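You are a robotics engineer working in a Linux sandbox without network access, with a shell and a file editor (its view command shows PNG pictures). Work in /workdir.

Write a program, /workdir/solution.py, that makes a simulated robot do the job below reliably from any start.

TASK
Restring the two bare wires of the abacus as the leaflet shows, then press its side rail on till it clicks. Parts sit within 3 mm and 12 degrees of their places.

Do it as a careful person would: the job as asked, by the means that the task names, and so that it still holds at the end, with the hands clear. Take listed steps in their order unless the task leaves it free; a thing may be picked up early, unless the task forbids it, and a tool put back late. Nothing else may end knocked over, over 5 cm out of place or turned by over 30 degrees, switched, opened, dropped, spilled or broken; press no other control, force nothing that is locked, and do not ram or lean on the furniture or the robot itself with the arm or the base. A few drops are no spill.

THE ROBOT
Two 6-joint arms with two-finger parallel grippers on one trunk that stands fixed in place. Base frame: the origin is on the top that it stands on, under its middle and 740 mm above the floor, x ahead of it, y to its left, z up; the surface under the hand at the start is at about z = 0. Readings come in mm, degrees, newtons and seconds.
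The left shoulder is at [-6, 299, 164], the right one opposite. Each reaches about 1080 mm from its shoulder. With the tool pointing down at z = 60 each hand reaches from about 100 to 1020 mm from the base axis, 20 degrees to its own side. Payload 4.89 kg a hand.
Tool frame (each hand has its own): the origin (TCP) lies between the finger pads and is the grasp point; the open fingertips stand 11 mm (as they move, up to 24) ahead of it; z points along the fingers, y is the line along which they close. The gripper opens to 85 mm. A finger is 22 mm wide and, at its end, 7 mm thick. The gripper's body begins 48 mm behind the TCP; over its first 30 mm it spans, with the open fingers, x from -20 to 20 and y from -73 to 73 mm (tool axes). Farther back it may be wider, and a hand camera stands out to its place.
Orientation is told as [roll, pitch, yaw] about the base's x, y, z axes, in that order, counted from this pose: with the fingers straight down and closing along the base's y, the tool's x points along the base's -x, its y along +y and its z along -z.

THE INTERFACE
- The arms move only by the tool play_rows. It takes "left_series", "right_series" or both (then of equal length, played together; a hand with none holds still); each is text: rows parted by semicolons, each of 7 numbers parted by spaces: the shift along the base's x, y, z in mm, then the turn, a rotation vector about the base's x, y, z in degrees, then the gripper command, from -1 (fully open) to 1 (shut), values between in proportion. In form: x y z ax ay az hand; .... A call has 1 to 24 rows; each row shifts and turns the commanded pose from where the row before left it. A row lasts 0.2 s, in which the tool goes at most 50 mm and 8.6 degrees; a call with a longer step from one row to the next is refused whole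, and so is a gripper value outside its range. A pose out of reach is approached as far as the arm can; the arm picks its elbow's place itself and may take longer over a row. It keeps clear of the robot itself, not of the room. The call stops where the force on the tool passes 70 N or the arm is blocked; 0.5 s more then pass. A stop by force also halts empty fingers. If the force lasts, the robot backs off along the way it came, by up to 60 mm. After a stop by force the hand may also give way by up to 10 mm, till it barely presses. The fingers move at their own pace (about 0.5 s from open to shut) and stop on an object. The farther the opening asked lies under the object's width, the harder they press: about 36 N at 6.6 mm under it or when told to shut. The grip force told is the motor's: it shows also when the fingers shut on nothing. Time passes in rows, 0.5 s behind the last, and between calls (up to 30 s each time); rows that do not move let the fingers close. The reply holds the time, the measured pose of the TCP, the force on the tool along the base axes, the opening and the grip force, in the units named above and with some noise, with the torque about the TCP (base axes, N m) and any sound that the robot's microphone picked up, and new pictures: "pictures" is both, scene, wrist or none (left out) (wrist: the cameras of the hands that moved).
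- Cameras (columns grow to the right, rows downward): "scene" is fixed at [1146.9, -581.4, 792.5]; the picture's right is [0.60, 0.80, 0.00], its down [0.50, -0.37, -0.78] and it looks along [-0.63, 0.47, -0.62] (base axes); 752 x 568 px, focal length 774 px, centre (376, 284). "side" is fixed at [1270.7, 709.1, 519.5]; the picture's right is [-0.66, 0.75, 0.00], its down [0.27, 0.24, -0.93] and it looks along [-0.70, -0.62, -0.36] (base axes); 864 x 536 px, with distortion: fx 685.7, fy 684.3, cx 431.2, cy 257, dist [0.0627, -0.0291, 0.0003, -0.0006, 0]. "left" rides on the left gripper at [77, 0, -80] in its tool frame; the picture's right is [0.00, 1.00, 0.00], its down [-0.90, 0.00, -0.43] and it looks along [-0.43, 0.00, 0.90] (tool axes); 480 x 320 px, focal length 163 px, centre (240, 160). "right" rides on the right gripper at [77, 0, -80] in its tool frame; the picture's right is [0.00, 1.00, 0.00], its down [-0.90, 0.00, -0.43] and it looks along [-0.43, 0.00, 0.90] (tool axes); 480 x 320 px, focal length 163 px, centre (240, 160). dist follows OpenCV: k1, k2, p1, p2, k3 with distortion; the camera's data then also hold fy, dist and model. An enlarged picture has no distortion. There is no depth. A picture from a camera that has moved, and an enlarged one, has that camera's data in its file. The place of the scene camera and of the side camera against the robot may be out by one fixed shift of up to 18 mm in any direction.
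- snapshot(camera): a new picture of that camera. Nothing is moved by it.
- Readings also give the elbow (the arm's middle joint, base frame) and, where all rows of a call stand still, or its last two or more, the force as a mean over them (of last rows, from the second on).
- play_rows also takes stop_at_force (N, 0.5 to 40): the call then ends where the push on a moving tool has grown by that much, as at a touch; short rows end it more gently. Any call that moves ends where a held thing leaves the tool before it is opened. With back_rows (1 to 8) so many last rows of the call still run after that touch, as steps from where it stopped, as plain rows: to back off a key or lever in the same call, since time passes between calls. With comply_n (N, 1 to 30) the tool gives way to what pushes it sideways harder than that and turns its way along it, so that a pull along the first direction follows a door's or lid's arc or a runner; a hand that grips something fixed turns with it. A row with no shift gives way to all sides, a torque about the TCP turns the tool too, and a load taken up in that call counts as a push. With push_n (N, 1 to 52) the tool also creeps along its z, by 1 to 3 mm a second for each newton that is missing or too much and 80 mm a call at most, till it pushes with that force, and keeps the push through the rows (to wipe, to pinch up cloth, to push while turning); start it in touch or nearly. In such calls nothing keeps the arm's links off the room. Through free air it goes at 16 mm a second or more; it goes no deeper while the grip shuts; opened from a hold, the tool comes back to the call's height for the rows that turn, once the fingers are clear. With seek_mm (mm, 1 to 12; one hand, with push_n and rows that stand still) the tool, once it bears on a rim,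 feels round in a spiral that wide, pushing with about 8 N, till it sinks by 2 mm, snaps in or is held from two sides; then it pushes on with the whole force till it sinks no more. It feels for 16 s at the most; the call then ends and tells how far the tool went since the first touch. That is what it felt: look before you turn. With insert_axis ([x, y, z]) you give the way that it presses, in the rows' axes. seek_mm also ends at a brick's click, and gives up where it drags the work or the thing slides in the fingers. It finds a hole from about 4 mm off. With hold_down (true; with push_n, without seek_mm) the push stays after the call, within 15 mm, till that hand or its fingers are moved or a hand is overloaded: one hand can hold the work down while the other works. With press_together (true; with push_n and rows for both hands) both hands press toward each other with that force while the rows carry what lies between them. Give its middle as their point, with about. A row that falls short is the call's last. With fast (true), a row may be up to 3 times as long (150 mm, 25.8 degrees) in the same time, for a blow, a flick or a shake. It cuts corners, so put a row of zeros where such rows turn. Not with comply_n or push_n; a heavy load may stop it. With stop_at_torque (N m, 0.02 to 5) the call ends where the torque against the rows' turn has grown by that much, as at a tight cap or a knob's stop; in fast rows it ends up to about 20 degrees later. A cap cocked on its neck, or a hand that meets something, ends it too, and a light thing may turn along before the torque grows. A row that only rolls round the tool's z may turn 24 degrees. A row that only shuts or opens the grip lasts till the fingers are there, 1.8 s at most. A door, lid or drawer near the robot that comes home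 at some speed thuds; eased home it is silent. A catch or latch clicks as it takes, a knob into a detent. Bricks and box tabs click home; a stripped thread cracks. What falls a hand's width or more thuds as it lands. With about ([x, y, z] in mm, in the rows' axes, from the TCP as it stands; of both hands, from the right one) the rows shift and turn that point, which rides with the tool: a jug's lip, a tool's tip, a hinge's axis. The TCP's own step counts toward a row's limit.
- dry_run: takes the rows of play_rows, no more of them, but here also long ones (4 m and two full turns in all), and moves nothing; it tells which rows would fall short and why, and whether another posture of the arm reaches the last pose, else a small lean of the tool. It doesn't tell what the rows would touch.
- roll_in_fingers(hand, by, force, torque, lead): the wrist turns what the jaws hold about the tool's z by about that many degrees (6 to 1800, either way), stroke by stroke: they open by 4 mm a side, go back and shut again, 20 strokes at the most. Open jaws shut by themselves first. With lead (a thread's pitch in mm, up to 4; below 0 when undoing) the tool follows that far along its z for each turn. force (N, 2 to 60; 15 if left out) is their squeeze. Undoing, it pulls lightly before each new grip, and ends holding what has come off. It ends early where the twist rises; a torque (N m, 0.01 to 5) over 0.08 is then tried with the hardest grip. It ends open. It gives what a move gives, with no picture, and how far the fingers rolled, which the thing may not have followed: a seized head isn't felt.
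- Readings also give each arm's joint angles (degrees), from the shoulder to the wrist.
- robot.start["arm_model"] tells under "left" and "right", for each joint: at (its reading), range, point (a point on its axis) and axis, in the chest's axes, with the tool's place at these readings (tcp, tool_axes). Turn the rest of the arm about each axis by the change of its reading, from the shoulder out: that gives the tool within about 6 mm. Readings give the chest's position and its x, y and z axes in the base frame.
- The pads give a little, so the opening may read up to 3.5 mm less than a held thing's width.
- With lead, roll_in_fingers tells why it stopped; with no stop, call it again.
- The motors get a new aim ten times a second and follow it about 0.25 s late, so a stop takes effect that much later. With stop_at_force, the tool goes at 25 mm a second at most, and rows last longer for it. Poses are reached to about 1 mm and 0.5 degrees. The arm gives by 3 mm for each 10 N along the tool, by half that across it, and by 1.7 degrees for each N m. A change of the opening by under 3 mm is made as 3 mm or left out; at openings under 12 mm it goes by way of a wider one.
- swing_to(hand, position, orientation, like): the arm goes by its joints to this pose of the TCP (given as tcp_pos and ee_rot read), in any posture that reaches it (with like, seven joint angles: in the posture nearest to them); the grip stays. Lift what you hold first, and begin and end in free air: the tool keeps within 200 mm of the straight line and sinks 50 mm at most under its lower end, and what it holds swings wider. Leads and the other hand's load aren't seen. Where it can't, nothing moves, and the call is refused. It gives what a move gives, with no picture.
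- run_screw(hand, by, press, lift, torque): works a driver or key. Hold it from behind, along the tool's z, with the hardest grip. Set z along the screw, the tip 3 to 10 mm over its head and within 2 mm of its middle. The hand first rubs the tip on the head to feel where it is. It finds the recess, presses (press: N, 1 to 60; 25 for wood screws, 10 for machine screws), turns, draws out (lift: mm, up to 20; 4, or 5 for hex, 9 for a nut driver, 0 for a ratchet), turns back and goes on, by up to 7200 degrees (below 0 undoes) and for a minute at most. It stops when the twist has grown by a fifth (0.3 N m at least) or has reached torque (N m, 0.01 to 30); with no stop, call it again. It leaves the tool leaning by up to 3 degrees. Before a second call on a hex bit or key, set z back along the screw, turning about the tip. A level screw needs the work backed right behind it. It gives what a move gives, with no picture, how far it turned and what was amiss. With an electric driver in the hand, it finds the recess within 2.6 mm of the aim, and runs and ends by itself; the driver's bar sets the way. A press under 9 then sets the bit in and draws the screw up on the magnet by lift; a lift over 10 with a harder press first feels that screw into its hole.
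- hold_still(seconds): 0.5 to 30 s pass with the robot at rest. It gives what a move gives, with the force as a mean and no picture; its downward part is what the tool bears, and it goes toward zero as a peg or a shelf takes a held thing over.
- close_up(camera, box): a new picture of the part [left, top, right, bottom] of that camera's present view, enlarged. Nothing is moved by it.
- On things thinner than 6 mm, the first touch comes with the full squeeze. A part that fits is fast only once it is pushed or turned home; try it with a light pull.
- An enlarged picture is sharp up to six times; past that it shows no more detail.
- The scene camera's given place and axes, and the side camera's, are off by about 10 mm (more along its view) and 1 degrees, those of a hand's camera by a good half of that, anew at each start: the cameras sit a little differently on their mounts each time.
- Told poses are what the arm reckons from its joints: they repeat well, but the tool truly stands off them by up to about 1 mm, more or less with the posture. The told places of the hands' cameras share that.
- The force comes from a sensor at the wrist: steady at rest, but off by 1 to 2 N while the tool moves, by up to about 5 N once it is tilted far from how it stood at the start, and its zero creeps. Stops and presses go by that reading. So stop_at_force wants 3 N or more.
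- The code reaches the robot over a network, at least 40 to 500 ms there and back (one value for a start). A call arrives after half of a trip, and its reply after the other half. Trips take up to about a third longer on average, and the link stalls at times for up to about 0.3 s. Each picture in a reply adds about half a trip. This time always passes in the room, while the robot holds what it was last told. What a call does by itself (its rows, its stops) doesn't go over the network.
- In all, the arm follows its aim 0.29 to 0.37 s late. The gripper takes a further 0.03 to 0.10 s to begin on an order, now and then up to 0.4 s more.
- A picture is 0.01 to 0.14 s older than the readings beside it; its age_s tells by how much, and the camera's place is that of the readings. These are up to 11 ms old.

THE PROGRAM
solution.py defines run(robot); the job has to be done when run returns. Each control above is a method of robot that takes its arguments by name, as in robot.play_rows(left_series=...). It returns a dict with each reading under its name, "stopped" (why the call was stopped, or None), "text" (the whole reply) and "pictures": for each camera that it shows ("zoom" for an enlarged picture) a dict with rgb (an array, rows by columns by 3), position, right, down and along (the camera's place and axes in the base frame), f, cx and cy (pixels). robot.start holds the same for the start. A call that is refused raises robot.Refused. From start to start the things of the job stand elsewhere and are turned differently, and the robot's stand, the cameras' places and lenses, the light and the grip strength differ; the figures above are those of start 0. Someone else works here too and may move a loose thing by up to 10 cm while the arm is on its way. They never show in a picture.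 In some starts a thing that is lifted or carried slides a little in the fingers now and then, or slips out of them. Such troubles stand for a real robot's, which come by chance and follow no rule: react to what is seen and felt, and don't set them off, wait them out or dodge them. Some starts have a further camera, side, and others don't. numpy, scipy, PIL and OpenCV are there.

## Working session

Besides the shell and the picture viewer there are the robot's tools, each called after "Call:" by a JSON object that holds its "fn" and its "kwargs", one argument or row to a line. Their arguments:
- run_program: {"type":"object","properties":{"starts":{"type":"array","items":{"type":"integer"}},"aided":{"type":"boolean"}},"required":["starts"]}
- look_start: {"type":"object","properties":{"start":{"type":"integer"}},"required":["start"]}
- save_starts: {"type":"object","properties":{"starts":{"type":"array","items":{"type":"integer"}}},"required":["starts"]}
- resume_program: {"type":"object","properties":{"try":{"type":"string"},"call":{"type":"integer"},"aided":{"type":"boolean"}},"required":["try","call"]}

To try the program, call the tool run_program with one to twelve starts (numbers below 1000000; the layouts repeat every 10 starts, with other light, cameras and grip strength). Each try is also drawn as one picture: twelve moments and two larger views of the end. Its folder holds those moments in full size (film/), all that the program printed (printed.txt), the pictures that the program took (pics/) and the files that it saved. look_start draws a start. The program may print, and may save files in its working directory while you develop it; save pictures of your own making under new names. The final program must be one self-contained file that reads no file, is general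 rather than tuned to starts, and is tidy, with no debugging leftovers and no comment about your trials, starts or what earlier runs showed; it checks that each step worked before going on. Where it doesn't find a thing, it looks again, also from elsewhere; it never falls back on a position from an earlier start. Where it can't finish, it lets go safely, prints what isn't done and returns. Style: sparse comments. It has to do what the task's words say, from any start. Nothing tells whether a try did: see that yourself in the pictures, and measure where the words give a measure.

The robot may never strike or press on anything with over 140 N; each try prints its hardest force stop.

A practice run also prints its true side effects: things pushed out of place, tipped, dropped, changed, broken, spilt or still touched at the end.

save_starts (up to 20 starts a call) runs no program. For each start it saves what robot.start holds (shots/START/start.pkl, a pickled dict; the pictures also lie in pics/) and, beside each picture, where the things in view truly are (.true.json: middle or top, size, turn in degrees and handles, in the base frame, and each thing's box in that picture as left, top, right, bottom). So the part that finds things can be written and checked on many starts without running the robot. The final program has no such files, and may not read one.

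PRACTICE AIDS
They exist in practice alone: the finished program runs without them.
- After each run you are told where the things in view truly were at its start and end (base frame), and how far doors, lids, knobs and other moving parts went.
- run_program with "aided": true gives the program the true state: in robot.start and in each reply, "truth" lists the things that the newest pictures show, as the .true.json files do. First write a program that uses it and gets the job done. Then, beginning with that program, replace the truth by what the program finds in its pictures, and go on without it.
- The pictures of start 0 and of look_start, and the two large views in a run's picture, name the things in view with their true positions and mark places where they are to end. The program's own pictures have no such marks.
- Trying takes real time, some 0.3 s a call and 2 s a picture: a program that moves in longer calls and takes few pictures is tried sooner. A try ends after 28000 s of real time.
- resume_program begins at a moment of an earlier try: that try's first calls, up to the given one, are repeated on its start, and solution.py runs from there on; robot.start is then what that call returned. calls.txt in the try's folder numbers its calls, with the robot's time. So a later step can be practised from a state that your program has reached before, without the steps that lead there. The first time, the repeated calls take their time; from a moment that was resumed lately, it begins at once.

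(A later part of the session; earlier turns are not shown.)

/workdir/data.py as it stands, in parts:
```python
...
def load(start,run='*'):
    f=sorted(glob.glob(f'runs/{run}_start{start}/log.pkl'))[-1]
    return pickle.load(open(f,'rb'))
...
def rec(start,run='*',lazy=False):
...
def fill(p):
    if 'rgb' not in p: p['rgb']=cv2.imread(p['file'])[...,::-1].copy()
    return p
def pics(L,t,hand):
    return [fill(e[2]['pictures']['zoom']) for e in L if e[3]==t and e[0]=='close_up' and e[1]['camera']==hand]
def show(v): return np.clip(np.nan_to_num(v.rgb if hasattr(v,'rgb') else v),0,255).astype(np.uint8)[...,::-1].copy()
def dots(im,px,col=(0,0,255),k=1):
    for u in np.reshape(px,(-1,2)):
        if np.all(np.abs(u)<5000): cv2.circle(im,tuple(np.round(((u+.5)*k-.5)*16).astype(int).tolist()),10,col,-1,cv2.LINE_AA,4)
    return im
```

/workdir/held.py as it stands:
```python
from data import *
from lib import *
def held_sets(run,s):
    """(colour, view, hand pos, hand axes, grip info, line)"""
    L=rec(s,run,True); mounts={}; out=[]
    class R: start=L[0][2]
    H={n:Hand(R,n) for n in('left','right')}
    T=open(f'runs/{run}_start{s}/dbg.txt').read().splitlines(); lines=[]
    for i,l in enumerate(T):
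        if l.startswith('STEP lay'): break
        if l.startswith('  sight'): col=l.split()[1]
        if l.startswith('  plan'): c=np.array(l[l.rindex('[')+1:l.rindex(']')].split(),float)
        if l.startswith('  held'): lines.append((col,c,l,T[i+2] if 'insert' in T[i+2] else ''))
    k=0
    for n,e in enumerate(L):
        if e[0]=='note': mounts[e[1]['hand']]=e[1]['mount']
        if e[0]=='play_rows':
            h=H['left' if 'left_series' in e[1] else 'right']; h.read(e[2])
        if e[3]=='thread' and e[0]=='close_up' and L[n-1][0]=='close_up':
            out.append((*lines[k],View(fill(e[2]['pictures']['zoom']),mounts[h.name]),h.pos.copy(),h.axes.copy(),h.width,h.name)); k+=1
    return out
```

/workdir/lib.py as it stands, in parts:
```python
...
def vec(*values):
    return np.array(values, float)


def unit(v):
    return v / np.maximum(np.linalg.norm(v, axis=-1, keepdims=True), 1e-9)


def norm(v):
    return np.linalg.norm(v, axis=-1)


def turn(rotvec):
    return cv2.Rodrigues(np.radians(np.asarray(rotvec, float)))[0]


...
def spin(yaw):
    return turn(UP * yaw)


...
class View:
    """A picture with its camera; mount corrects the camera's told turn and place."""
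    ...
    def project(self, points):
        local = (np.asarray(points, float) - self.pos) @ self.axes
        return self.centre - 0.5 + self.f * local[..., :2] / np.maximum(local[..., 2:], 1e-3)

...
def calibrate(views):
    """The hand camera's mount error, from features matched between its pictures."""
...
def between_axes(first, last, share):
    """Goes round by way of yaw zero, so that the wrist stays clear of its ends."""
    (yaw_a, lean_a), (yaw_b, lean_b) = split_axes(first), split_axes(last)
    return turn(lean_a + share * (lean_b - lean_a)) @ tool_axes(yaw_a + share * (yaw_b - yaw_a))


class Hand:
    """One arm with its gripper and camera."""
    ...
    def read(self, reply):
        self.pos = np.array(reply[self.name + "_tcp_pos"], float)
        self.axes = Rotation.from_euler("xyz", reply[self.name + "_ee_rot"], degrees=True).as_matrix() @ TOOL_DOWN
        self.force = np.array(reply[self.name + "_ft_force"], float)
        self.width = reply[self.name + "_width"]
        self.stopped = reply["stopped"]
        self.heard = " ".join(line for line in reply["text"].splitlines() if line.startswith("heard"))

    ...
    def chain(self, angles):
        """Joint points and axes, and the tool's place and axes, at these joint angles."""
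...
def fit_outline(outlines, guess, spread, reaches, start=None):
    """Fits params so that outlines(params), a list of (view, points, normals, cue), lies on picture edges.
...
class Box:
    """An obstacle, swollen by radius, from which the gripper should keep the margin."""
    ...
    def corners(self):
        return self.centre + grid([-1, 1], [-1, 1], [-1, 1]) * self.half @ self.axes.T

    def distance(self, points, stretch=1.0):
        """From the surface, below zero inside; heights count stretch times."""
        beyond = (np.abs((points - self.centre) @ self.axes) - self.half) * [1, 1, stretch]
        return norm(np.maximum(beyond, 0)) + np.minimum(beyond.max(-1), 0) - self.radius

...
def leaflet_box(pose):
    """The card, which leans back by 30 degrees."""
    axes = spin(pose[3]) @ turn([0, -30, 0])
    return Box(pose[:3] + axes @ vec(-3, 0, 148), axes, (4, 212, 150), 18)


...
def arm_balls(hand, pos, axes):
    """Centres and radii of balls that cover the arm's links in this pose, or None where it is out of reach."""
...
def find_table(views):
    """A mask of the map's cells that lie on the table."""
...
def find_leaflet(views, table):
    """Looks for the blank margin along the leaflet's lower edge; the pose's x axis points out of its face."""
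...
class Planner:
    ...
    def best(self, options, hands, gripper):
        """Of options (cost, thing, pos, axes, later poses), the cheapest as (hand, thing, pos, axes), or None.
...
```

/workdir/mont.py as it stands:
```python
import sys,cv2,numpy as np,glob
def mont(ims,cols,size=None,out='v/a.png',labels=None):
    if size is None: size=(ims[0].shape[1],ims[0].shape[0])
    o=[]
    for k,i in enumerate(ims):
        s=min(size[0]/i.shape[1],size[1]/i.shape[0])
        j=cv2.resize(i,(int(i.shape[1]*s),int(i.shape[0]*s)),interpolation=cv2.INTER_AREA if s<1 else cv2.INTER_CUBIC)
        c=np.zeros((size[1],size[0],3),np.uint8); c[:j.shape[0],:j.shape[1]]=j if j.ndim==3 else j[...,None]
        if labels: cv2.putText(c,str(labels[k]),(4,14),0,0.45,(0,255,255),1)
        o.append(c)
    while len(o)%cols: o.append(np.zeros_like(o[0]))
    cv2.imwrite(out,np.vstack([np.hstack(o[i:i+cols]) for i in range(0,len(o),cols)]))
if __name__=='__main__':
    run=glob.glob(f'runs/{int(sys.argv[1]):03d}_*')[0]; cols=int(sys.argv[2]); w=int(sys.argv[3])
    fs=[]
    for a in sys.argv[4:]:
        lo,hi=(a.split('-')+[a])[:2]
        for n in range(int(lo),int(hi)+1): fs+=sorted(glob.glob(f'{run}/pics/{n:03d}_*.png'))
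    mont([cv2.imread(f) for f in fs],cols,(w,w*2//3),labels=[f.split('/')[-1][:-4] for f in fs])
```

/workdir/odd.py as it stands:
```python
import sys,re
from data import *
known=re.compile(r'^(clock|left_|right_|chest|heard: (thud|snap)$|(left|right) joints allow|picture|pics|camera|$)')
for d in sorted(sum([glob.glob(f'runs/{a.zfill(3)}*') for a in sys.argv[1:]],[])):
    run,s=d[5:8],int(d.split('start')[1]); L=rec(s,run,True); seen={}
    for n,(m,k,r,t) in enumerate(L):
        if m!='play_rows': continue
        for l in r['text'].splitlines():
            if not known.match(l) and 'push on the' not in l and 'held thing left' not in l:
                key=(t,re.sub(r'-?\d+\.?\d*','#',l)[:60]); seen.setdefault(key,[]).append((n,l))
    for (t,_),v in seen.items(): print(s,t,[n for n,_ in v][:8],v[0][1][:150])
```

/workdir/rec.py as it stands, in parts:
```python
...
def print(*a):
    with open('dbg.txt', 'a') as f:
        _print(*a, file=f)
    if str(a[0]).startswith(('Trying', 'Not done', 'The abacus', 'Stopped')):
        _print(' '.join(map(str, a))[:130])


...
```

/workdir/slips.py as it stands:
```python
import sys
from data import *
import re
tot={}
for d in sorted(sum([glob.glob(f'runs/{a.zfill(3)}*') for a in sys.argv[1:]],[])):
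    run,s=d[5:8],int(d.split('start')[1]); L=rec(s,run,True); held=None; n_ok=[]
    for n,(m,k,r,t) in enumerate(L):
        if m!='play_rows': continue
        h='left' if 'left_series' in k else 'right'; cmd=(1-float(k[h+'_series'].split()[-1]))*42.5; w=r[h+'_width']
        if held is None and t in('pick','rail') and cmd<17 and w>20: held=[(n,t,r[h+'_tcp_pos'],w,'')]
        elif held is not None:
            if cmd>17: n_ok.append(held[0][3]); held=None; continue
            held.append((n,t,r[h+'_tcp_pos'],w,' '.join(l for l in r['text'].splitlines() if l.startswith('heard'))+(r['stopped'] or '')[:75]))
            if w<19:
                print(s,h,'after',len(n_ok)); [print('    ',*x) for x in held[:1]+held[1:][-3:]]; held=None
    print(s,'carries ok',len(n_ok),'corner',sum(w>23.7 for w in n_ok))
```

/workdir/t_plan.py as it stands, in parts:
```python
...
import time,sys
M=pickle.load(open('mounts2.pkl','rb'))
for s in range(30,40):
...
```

```bash
cd /workdir; cat > t_v.py <<'E'
from data import *
from lib import *
def balls_at(h,angles):
    P,A,pos,axes=h.chain(np.array(angles)); h.posture=lambda p,a:(P,A)
    return arm_balls(h,pos,axes)
for run,s in [('017',70),('017',73)]+[('018',s) for s in (71,72,83,74,75,76,77,78,79)]:
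    L=rec(s,run,True); leaf=pickle.load(open(f'v/scene3{s%10}.pkl','rb')).tall[1]
    class R: start=L[0][2]
    H={n:Hand(R,n) for n in('left','right')}; out=[]
    for n,e in enumerate(L):
        if e[0] not in('play_rows','start'): continue
        for hn in H:
            if n and hn+'_series' not in e[1]: continue
            r=e[2]; b=balls_at(H[hn],r[hn+'_joint angles']); g=leaf.distance(b[:,:3])-b[:,3]
            if g.min()<14 or 'leant' in r['text']: out.append(f"{n}{hn[0]}:{g.min():.0f}{'*' if 'leant' in r['text'] else ''}")
    print(s,' '.join(out)[:400])
    if s==73:
        for n in (0,1): print(L[n][2]['left_tcp_pos'],L[n][2]['left_joint angles'],L[n][2]['right_tcp_pos'])
        print(leaf.corners().round())
    if s in(75,78):
        for n,e in enumerate(L):
            if 'leant' in e[2]['text']: print('  ',n,e[2]['left_tcp_pos'],e[2]['left_joint angles'])
for s in range(30,40):
    r=rec(s,'009',True)[0][2]; print(s,r['left_tcp_pos'],r['left_ee_rot'],r['right_tcp_pos'],r['right_ee_rot'])
E
python3 t_v.py
```

```text
70 385l:12 386l:12
73 1l:31* 21l:13 304r:120* 305r:120* 306r:120* 307r:120* 308r:118* 309r:120* 310r:119*
[473.4, -37.8, 312.3] [35.4, 15.1, 0.0, 77.8, 92.9, 90.0, 35.4] [653.0, -281.3, 312.3]
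[319.4, 298.8, 579.6] [-3.1, -19.8, 0.0, 68.7, 49.1, 89.8, -3.0] [653.0, -281.3, 312.3]
[[279. -82.  -5.]
 [129. -84. 255.]
 [275. 342.  -5.]
 [125. 340. 255.]
 [286. -82.  -1.]
 [136. -84. 259.]
 [282. 342.  -1.]
 [132. 340. 259.]]
71 416l:7 418l:-2 419l:-2 594l:11 598l:13 600l:5 601l:5
72 
83 8l:13 402l:14 477r:1 485r:-6* 486r:188*
74 532l:4 536l:2 538l:-6 539l:-5
75 332l:2 334l:-16* 336l:-24* 337l:-24 338l:3Traceback (most recent call last):
  File "/workdir/t_v.py", line 22, in <module>
    if 'leant' in e[2]['text']: print('  ',n,e[2]['left_tcp_pos'],e[2]['left_joint angles'])
                  ~~~~^^^^^^^^
KeyError: 'text'
```

```bash
cd /workdir && sed -i "s/if 'leant' in e\[2\]\['text'\]/if 'leant' in e[2].get('text','')/" t_v.py && python3 t_v.py | tail -24; python3 odd.py 18 | grep -E "^83" | grep -v "force on the tool" | cut -c1-200
```

```text
 [132. 340. 259.]]
71 416l:7 418l:-2 419l:-2 594l:11 598l:13 600l:5 601l:5
72 
83 8l:13 402l:14 477r:1 485r:-6* 486r:188*
74 532l:4 536l:2 538l:-6 539l:-5
75 332l:2 334l:-16* 336l:-24* 337l:-24 338l:3
   334 [647.8, 527.4, 70.5] [-23.2, 23.8, 0.0, 104.0, 128.1, 90.2, -23.1]
   336 [648.1, 527.6, 26.4] [-23.2, 27.9, 0.0, 106.0, 134.3, 90.2, -23.1]
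76 346r:18* 349r:11* 352r:18* 353r:41* 357r:5* 358r:187*
77 
78 66l:11 67l:11 324l:13 326l:4 327l:4 345l:6 347l:6 348l:-12* 350l:-12 351l:-19* 352l:-19 353l:6 383l:-6 386l:-5 387l:-22 389l:-27 390l:-27 391l:-4
   348 [679.4, 425.4, 71.5] [-13.1, 26.3, 0.0, 99.8, 126.1, 89.8, -7.7]
   351 [679.7, 425.5, 30.8] [-13.1, 29.8, 0.0, 101.7, 131.6, 89.8, -9.8]
79 461r:-8* 464r:-8 472r:12
30 [474.3, 26.8, 386.1] [0.0, 0.0, 0.0] [538.3, -472.4, 327.1] [0.0, -0.1, 0.0]
31 [559.1, 52.2, 314.8] [0.0, 0.0, 0.0] [446.3, -463.7, 404.9] [0.0, 0.0, 0.0]
32 [387.9, -15.6, 375.6] [0.0, 0.0, 0.0] [452.2, -555.8, 330.5] [0.0, -0.1, 0.0]
33 [387.0, -31.3, 319.2] [0.0, 0.0, 0.0] [653.7, -282.5, 320.0] [0.0, 0.0, 0.0]
34 [474.2, -28.9, 400.8] [0.0, 0.0, 0.1] [425.5, -569.4, 397.6] [-0.1, -0.1, 0.1]
35 [561.0, -13.1, 345.8] [0.0, 0.0, 0.1] [511.6, -500.1, 418.4] [0.0, 0.0, 0.1]
36 [388.7, -9.6, 368.5] [0.0, 0.1, 0.0] [457.1, -568.5, 337.3] [0.0, -0.1, 0.0]
37 [557.7, -63.5, 340.0] [0.0, 0.0, 0.0] [407.8, -608.4, 357.1] [0.0, -0.1, 0.0]
38 [461.7, 111.5, 389.5] [0.0, 0.0, 0.0] [453.6, -329.4, 418.9] [0.0, -0.1, 0.1]
39 [555.0, -81.7, 326.3] [0.0, 0.0, 0.1] [474.7, -632.5, 323.4] [-0.1, -0.1, 0.1]
83 rail [477] right hand out of reach, approached as far as the arm can: row 3 (row 3: joint 3 at its end (1 is at the shoulder); short by 4.0 mm and 0.0 degrees)
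83 rail [485] the right upper arm leant on something, up to 63 N
83 rail [485] hardest press of base, trunk or arm so far: 62 N
83 seat [486] the right upper arm leant on something, up to 57 N
83 seat [486, 487, 489, 491, 492, 493, 494, 496] hardest press of base, trunk or arm so far: 62 N
83 railcheck [522, 523, 526, 534, 537, 540] hardest press of base, trunk or arm so far: 62 N
83 press [529, 530, 531, 532, 533] hardest press of base, trunk or arm so far: 62 N
```

```bash
cd /workdir && cat > t_v.py <<'E'
from data import *
from lib import *
ims=[]
for s in (76,83):
    L=rec(s,'018',True); M={e[1]['hand']:e[1]['mount'] for e in L if e[0]=='note'}
    Z=[e for e in L if e[3]=='survey' and e[0]=='close_up']
    for k in (0,len(Z)-16):
        V=[View(fill(e[2]['pictures']['zoom'])) for e in Z[k:k+16]]
        for h in (V[:8],V[8:]): calibrate(h)
        leaf,sc=find_leaflet(V,find_table(V)); print(s,k,leaf,sc)
        if k==0:
            v=View(fill(L[0][2]['pictures']['scene'])); im=show(v); c=leaflet_box(leaf).corners()
            for i,j in ((4,5),(5,7),(7,6),(6,4)): dots(im,v.project(np.linspace(c[i],c[j],30)))
            ims.append(im[:320,200:680])
            sc=[(np.sum((np.abs(w.project(c[[5,7]])-[240,160])<[240,160]).all(1)),i) for i,w in enumerate(V)]
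            for _,i in sorted(sc)[-2:]:
                im=show(V[i])
                for a,b in ((4,5),(5,7),(7,6),(6,4)): dots(im,V[i].project(np.linspace(c[a],c[b],60)))
                ims.append(im)
cv2.imwrite('v/a.png',np.vstack([np.hstack(ims[i:i+3]) for i in (0,3)]))
E
python3 t_v.py
```

```text
76 0 [320.  142.    0.    9.6] 0.76060736
76 16 [324.  142.    0.   10.8] 0.7342108
83 0 [280. 128.   0.   0.] 0.8205259
83 48 [284.  128.    0.   -1.2] 0.8100282
```

View /workdir/v/a.png

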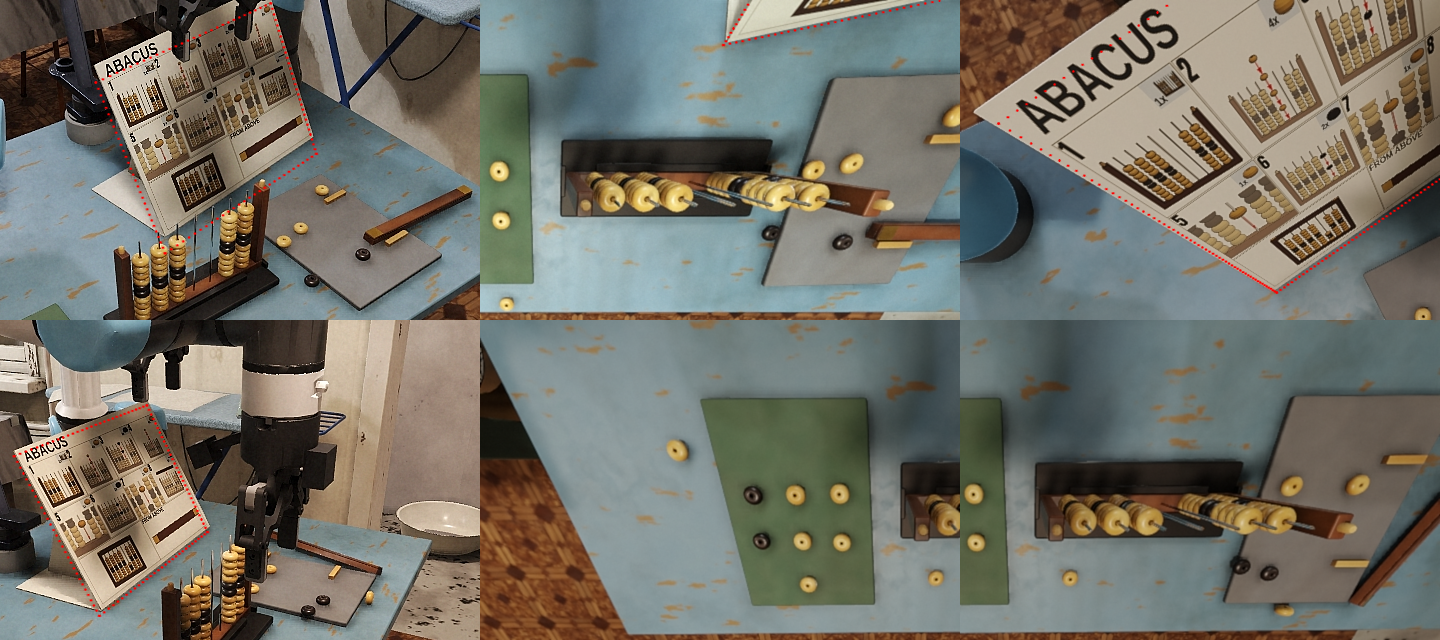

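```bash
cd /workdir && cat > t_v.py <<'E'
from data import *
from lib import *
M=pickle.load(open('mounts2.pkl','rb'))
def paper_cue(inner,outer): return np.abs(inner-outer).sum(-1)/40
def outline(view,p):
    x,y,yaw,lean,length,half=p
    axes=spin(yaw)@turn([0,-lean,0]); t=np.linspace(0.03,.97,24)
    spots=np.r_[[(0,s*half,k*length) for s in(-1,1) for k in t],[(0,(2*k-1)*half,e*length) for e in (0,1) for k in t]]
    out=np.repeat([(0,-1,0),(0,1,0),(0,0,-1),(0,0,1)],24,0)@axes.T
    pts=vec(x,y,1)+spots@axes.T
    nr=unit(np.cross(pts-view.pos,np.cross(out,axes[:,0]))); nr*=np.sign(np.sum(nr*out,-1,keepdims=True))
    return view,pts,nr,paper_cue
ims=[]
for s in range(30,40):
    L=rec(s,'009',True)
    V=[View(p,M[s,h][0]) for h in ('left','right') for p in pics(L,'survey',h)]
    leaf,_=find_leaflet(V,find_table(V)); best=None
    for ln in (280,297,315,330):
      for lean in (25,30):
        g=[leaf[0],leaf[1],leaf[3],lean,ln,210]
        p,sh=fit_outline(lambda p:[outline(v,p) for v in V],g,(3,5,1,3,20,10),(20,12,8,4,2,2))
        if best is None or sh.sum()>best[1].sum(): best=p,sh
    p,sh=best; print(s,leaf,p,sh.sum().round(1))
    for i in np.argsort([-np.sum((np.abs(v.project(outline(v,p)[1][-24:])-[240,160])<[240,160]).all(1)) for v in V])[:1]:
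        ims.append(cv2.resize(dots(show(V[i]),V[i].project(outline(V[i],p)[1])),(360,240),interpolation=cv2.INTER_AREA))
ims+=[ims[0]*0]*2
cv2.imwrite('v/a.png',np.vstack([np.hstack(ims[i:i+4]) for i in (0,4,8)]))
E
python3 t_v.py
```

```text
30 [340.  354.    0.   -3.6] [335.86 353.21  -2.94  28.66 280.   211.05] 6.8
31 [332.  396.    0.    4.2] [329.91 393.62   4.45  28.99 280.   211.4 ] 6.5
32 [302.  120.    0.  -10.2] [299.16 120.78 -10.05  27.93 280.   209.82] 5.5
33 [282.  130.    0.    0.6] [277.02 126.96   0.32  28.07 280.   210.24] 2.4
34 [308.  126.    0.   -3.6] [306.7  126.76  -3.91  28.43 280.   210.21] 4.4
35 [344.  366.    0.    3.6] [341.8  362.76   3.84  30.03 280.   212.35] 6.8
36 [320.  142.    0.   10.2] [316.65 142.03  10.32  28.12 280.   210.03] 4.1
37 [332.  158.    0.    5.4] [329.65 159.97   5.66  29.41 280.   210.44] 4.8
38 [336. 484.   0.   0.] [333.27 483.89   0.17  28.9  280.   211.56] 5.6
39 [282.  108.    0.   -6.6] [278.92 111.91  -6.9   26.62 280.   208.69] 2.7
```

View /workdir/v/a.png

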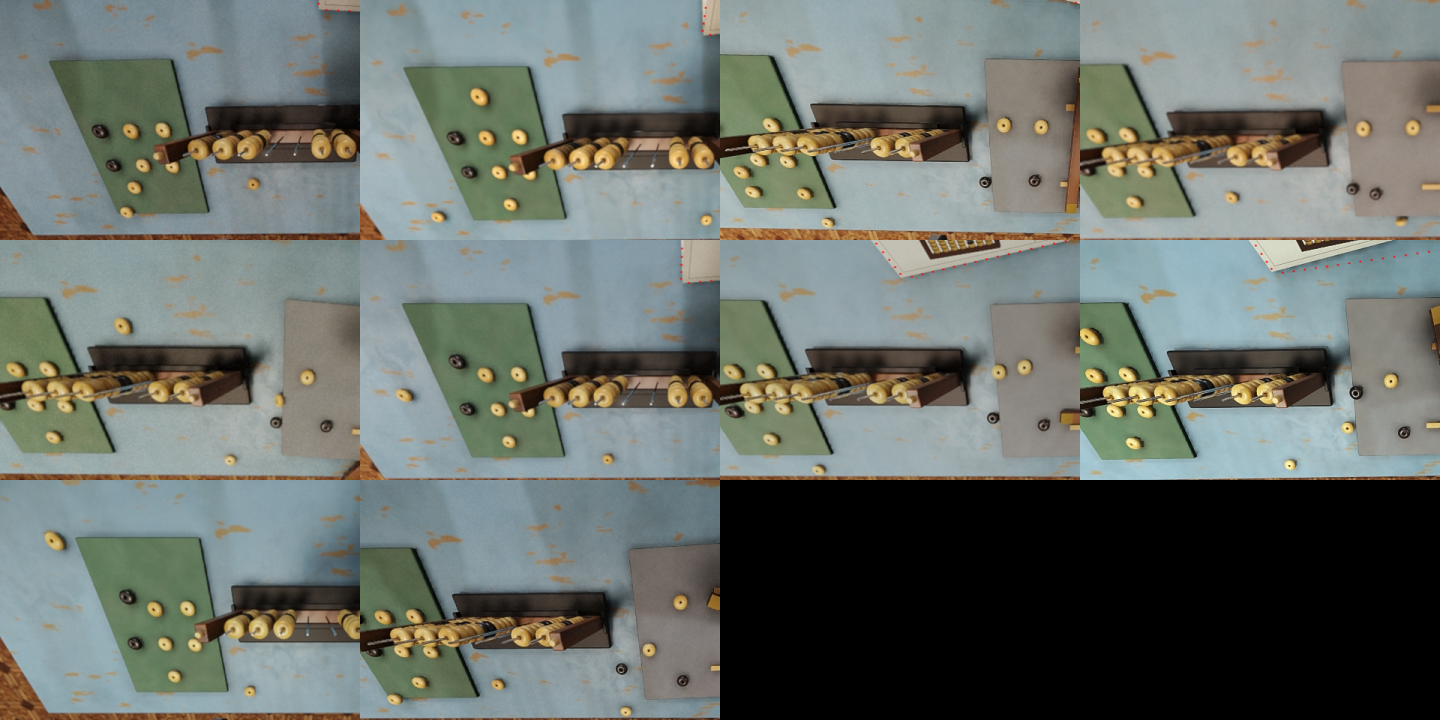

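```bash
cd /workdir && cat > sv.py <<'E'
from data import *
from lib import *
RUNS=[('017',70),('018',71),('018',72),('018',83),('018',74),('018',75),('018',76),('018',77),('018',78),('018',79)]
def survey_views(run,s,k=0):
    L=rec(s,run,True); Z=[e for e in L if e[3]=='survey' and e[0]=='close_up']
    f=f'v/mount_{run}_{s}.pkl'
    if not os.path.exists(f):
        M={}
        for h in ('left','right'): M[h]=calibrate([View(fill(e[2]['pictures']['zoom'])) for e in Z[:16] if e[1]['camera']==h])[0]
        pickle.dump(M,open(f,'wb'))
    M=pickle.load(open(f,'rb'))
    return L,[View(fill(e[2]['pictures']['zoom']),M[e[1]['camera']]) for e in Z[16*k:16*k+16]]
E
python3 - <<'E'
s=open('t_v.py').read()
s=s.replace("M=pickle.load(open('mounts2.pkl','rb'))","from sv import *").replace('''for s in range(30,40):
    L=rec(s,'009',True)
    V=[View(p,M[s,h][0]) for h in ('left','right') for p in pics(L,'survey',h)]
''','''for run,s in RUNS:
    L,V=survey_views(run,s)
''').replace("np.sum((np.abs(v.project(outline(v,p)[1][-24:])-[240,160])<[240,160]).all(1))","np.sum((np.abs(v.project(outline(v,p)[1])-[240,160])<[240,160]).all(1)*np.repeat([1,1,1,5],24))")
open('t_v.py','w').write(s)
E
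python3 t_v.py
```

```text
70 [336. 354.   0.  -3.] [335.38 357.89  -2.88  28.53 276.16 206.57] 6.9
71 [330.  396.    0.    4.8] [329.79 389.48   4.54  29.35 330.   208.55] 6.8
72 [302.  122.    0.  -10.2] [300.77 127.56  -9.86  29.09 315.   206.07] 6.8
83 [280. 128.   0.   0.] [276.92 128.36   0.09  29.66 270.48 211.02] 5.6
74 [308.  128.    0.   -4.2] [304.02 132.77  -3.53  28.94 330.   205.38] 5.5
75 [344.  366.    0.    4.2] [342.91 363.87   3.85  29.38 273.42 212.29] 7.4
76 [320.  142.    0.    9.6] [316.93 138.84   9.56  27.91 274.71 209.72] 6.8
77 [314.  154.    0.   10.2] [310.6  153.92  10.45  28.72 331.15 210.2 ] 7.8
78 [336. 486.   0.   0.] [333.85 484.9    0.21  29.76 273.91 213.23] 4.8
79 [282.  112.    0.   -7.2] [278.55 110.64  -6.92  28.57 274.65 210.22] 5.9
```

View /workdir/v/a.png

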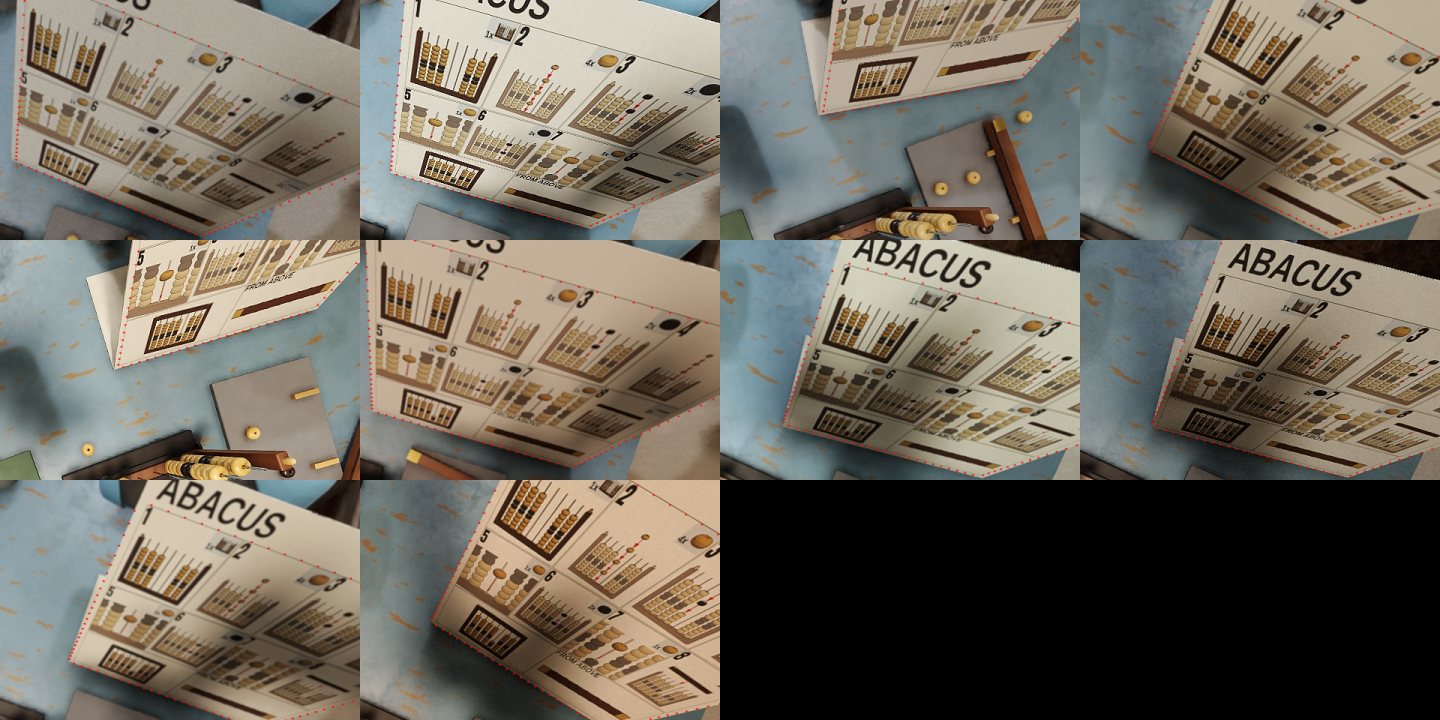

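```bash
cd /workdir && sed -i 's/for ln in (280,297,315,330):/for ln in (302,310,318):/; s/for lean in (25,30):/for lean in (29,):/; s/(3,5,1,3,20,10),(20,12,8,4,2,2)/(3,5,1,1.5,20,1),(14,8,4,2,2)/' t_v.py && python3 t_v.py
```

```text
70 [336. 354.   0.  -3.] [335.1  352.52  -2.8   28.99 306.22 210.21] 6.5
71 [330.  396.    0.    4.8] [329.76 391.36   4.43  29.19 305.36 210.59] 6.7
72 [302.  122.    0.  -10.2] [299.98 122.72  -9.85  29.15 318.   210.83] 6.7
83 [280. 128.   0.   0.] [276.84 128.24   0.04  29.41 302.   210.68] 5.4
74 [308.  128.    0.   -4.2] [303.71 127.64  -3.54  28.75 302.   210.35] 5.7
75 [344.  366.    0.    4.2] [343.07 362.13   3.8   29.32 305.6  210.56] 7.1
76 [320.  142.    0.    9.6] [316.91 139.09   9.63  28.35 305.97 209.93] 6.5
77 [314.  154.    0.   10.2] [310.62 153.98  10.47  28.81 305.3  210.14] 7.8
78 [336. 486.   0.   0.] [333.64 481.95   0.32  29.85 304.89 210.1 ] 4.5
79 [282.  112.    0.   -7.2] [278.54 110.62  -6.93  28.62 302.   210.19] 5.9
```

```bash
cd /workdir && cat > t_v.py <<'E'
from sv import *
P={0:(335.1,352.5,-2.8),1:(329.8,391.4,4.4),2:(300,122.7,-9.85),3:(276.8,128.2,0),4:(303.7,127.6,-3.5),5:(343,362.1,3.8),6:(316.9,139.1,9.6),7:(310.6,154,10.5),8:(333.6,482,.3),9:(278.5,110.6,-6.9)}
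def balls_at(h,angles):
    P,A,pos,axes=h.chain(np.array(angles)); h.posture=lambda p,a:(P,A)
    return arm_balls(h,pos,axes)
for run,s in [('017',73)]+RUNS:
    L=rec(s,run,True); x,y,yaw=P[s%10]; axes=spin(yaw)@turn([0,-28.8,0]); leaf=Box(vec(x,y,1)+axes@vec(0,0,152.7),axes,(0.5,210,152.7),0)
    class R: start=L[0][2]
    H={n:Hand(R,n) for n in('left','right')}; H2={n:Hand(R,n) for n in('left','right')}; out=[]
    for n,e in enumerate(L):
        if e[0]!='play_rows': continue
        hn='left' if 'left_series' in e[1] else 'right'; h=H2[hn]; p0,a0=h.pos,h.axes; r=e[2]; h.read(r)
        b=balls_at(H[hn],r[hn+'_joint angles']); g=leaf.distance(b[:,:3])-b[:,3]; gm=g.min()
        if norm(h.pos-p0)>100:
            for t in np.linspace(0,1,9)[:-1]:
                bb=arm_balls(h,p0+t*(h.pos-p0),between_axes(a0,h.axes,t))
                if bb is not None: gm=min(gm,(leaf.distance(bb[:,:3])-bb[:,3]).min())
        if gm<8 or 'upper arm leant' in r['text']: out.append(f"{n}{hn[0]}:{g.min():.0f}/{gm:.0f}{'*' if 'leant' in r['text'] else ''}")
    print(s,' '.join(out)[:400])
E
python3 t_v.py
```

```text
73 1l:39/39*
70 
71 416l:8/8 418l:-1/-1 419l:-1/-1 420l:28/-1 600l:7/7 601l:8/8 602l:41/8
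72 
83 477r:1/1 485r:-11/-11* 486r:189/77*
74 532l:2/2 536l:-1/-1 538l:-8/-8 539l:-8/-8 540l:24/-8
75 332l:4/4 334l:-14/-14* 336l:-23/-23* 337l:-23/-23 338l:5/-23 339l:99/5
76 346r:7/7* 349r:0/0* 352r:8/8* 353r:31/24* 357r:-6/-6* 358r:187/108*
77 
78 326l:6/6 327l:6/6 328l:36/6 348l:-13/-13* 350l:-12/-12 351l:-21/-21* 352l:-21/-21 353l:9/-21 383l:-3/-3 386l:2/2 387l:-20/-20 389l:-27/-27 390l:-27/-27 391l:3/-27 392l:97/3
79 461r:-8/-8* 464r:-8/-8
```

```bash
cd /workdir && python3 - <<'E'
from data import *
L=rec(73,'017',True)
print(L[1][1]); print(L[1][2]['text'][:700]); print(L[0][2]['pictures'].keys())
print({k:v for k,v in L[0][2]['arm_model']['left'].items() if k in('at','point','axis','range')})
ims=[cv2.imread('runs/017_start73/pics/000_scene.png')[:400,:752],cv2.imread('runs/017_start73/film/01_26s.png')]
ims[1]=cv2.resize(ims[1],(752,568))[:400]
cv2.imwrite('v/a.png',np.hstack(ims))
E
```

```text
{'left_series': '-12.783 28.150 22.308 0.000 0.000 0.000 -1.0000;-12.783 28.150 22.308 0.000 0.000 0.000 -1.0000;-12.783 28.150 22.308 0.000 0.000 0.000 -1.0000;-12.783 28.150 22.308 0.000 0.000 0.000 -1.0000;-12.783 28.150 22.308 0.000 0.000 0.000 -1.0000;-12.783 28.150 22.308 0.000 0.000 0.000 -1.0000;-12.783 28.150 22.308 0.000 0.000 0.000 -1.0000;-12.783 28.150 22.308 0.000 0.000 0.000 -1.0000;-12.783 28.150 22.308 0.000 0.000 0.000 -1.0000;-12.783 28.150 22.308 0.000 0.000 0.000 -1.0000;-12.783 28.150 22.308 0.000 0.000 0.000 -1.0000;-12.783 28.150 22.308 0.000 0.000 0.000 -1.0000'}
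clock: 3.2
left_tcp_pos: [319.4, 298.8, 579.6]
left_ee_rot: [-0.2, -0.1, 0.0]
left_ft_force: [-0.2, 0.3, 0.0]
left_moment: [-0.04, -0.03, 0.0]
left_width: 85.2
left_grip_force: 0.0
left_joint angles: [-3.1, -19.8, 0.0, 68.7, 49.1, 89.8, -3.0]
left_elbow: [-83.0, 405.1, 564.0]
right_tcp_pos: [653.0, -281.3, 312.3]
right_ee_rot: [0.0, 0.1, 0.1]
right_ft_force: [0.1, 0.2, -0.2]
right_moment: [-0.02, 0.01, 0.0]
right_width: 85.2
right_grip_force: 0.1
right_joint angles: [0.4, 14.0, 0.0, 79.2, 93.2, 90.0, 0.4]
right_elbow: [163.0, -412.0, 576.0]
left joints allow a turn about the tool's z of: [170.0, -170.0]
the left upper arm leant on something, up to 13 N
chest position: [-0.0, 0.0, 164.0]
ches
dict_keys(['scene', 'right', 'left', 'side'])
{'at': [35.38, 15.08, 0.0, 77.83, 92.95, 89.99, 35.42], 'range': [[-170.0, 170.0], [-95.0, 112.0], [0.0, 0.0], [2.0, 164.0], [-66.0, 273.0], [-170.0, 170.0], [-175.0, 175.0]], 'point': [[60.0, 420.0, 0.0], [-19.9, 307.5, 0.0], [-19.9, 307.5, 0.0], [146.1, 350.3, 410.4], [465.3, 123.6, 390.5], [391.8, 20.1, 390.5], [473.4, -37.9, 290.5]], 'axis': [[0.0, 0.0, -1.0], [0.5789, 0.8154, 0.0], [0.0, 0.0, 0.0], [0.5789, 0.8154, 0.0], [-0.5789, -0.8154, 0.0], [0.8154, -0.5789, 0.0005], [-0.0003, 0.0004, 1.0]]}
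```

View /workdir/v/a.png

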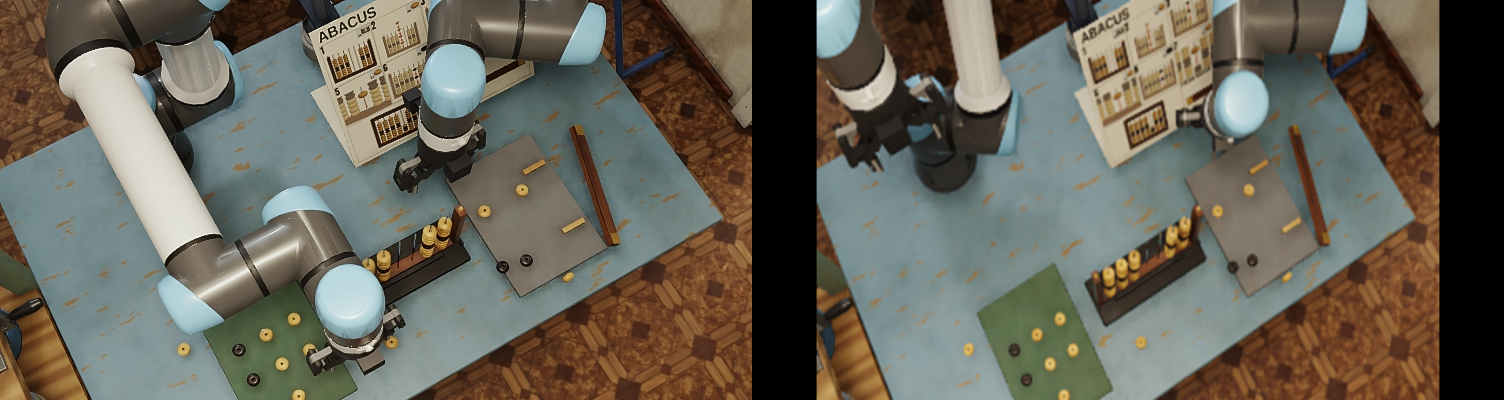

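```bash
cd /workdir && python3 - <<'E'
from data import *
fs=[f for f in sorted(glob.glob('runs/01[78]_*/pics/000_side.png'))]; print(fs)
ims=[cv2.resize(cv2.imread(f)[90:400,380:800],None,fx=1.5,fy=1.5,interpolation=cv2.INTER_CUBIC) for f in fs[:4]]
cv2.imwrite('v/a.png',np.vstack([np.hstack(ims[:2]),np.hstack(ims[2:4])]))
E
```

```text
['runs/017_start70/pics/000_side.png', 'runs/017_start73/pics/000_side.png', 'runs/018_start71/pics/000_side.png', 'runs/018_start72/pics/000_side.png', 'runs/018_start74/pics/000_side.png', 'runs/018_start75/pics/000_side.png', 'runs/018_start76/pics/000_side.png', 'runs/018_start77/pics/000_side.png', 'runs/018_start78/pics/000_side.png', 'runs/018_start79/pics/000_side.png', 'runs/018_start83/pics/000_side.png']
```

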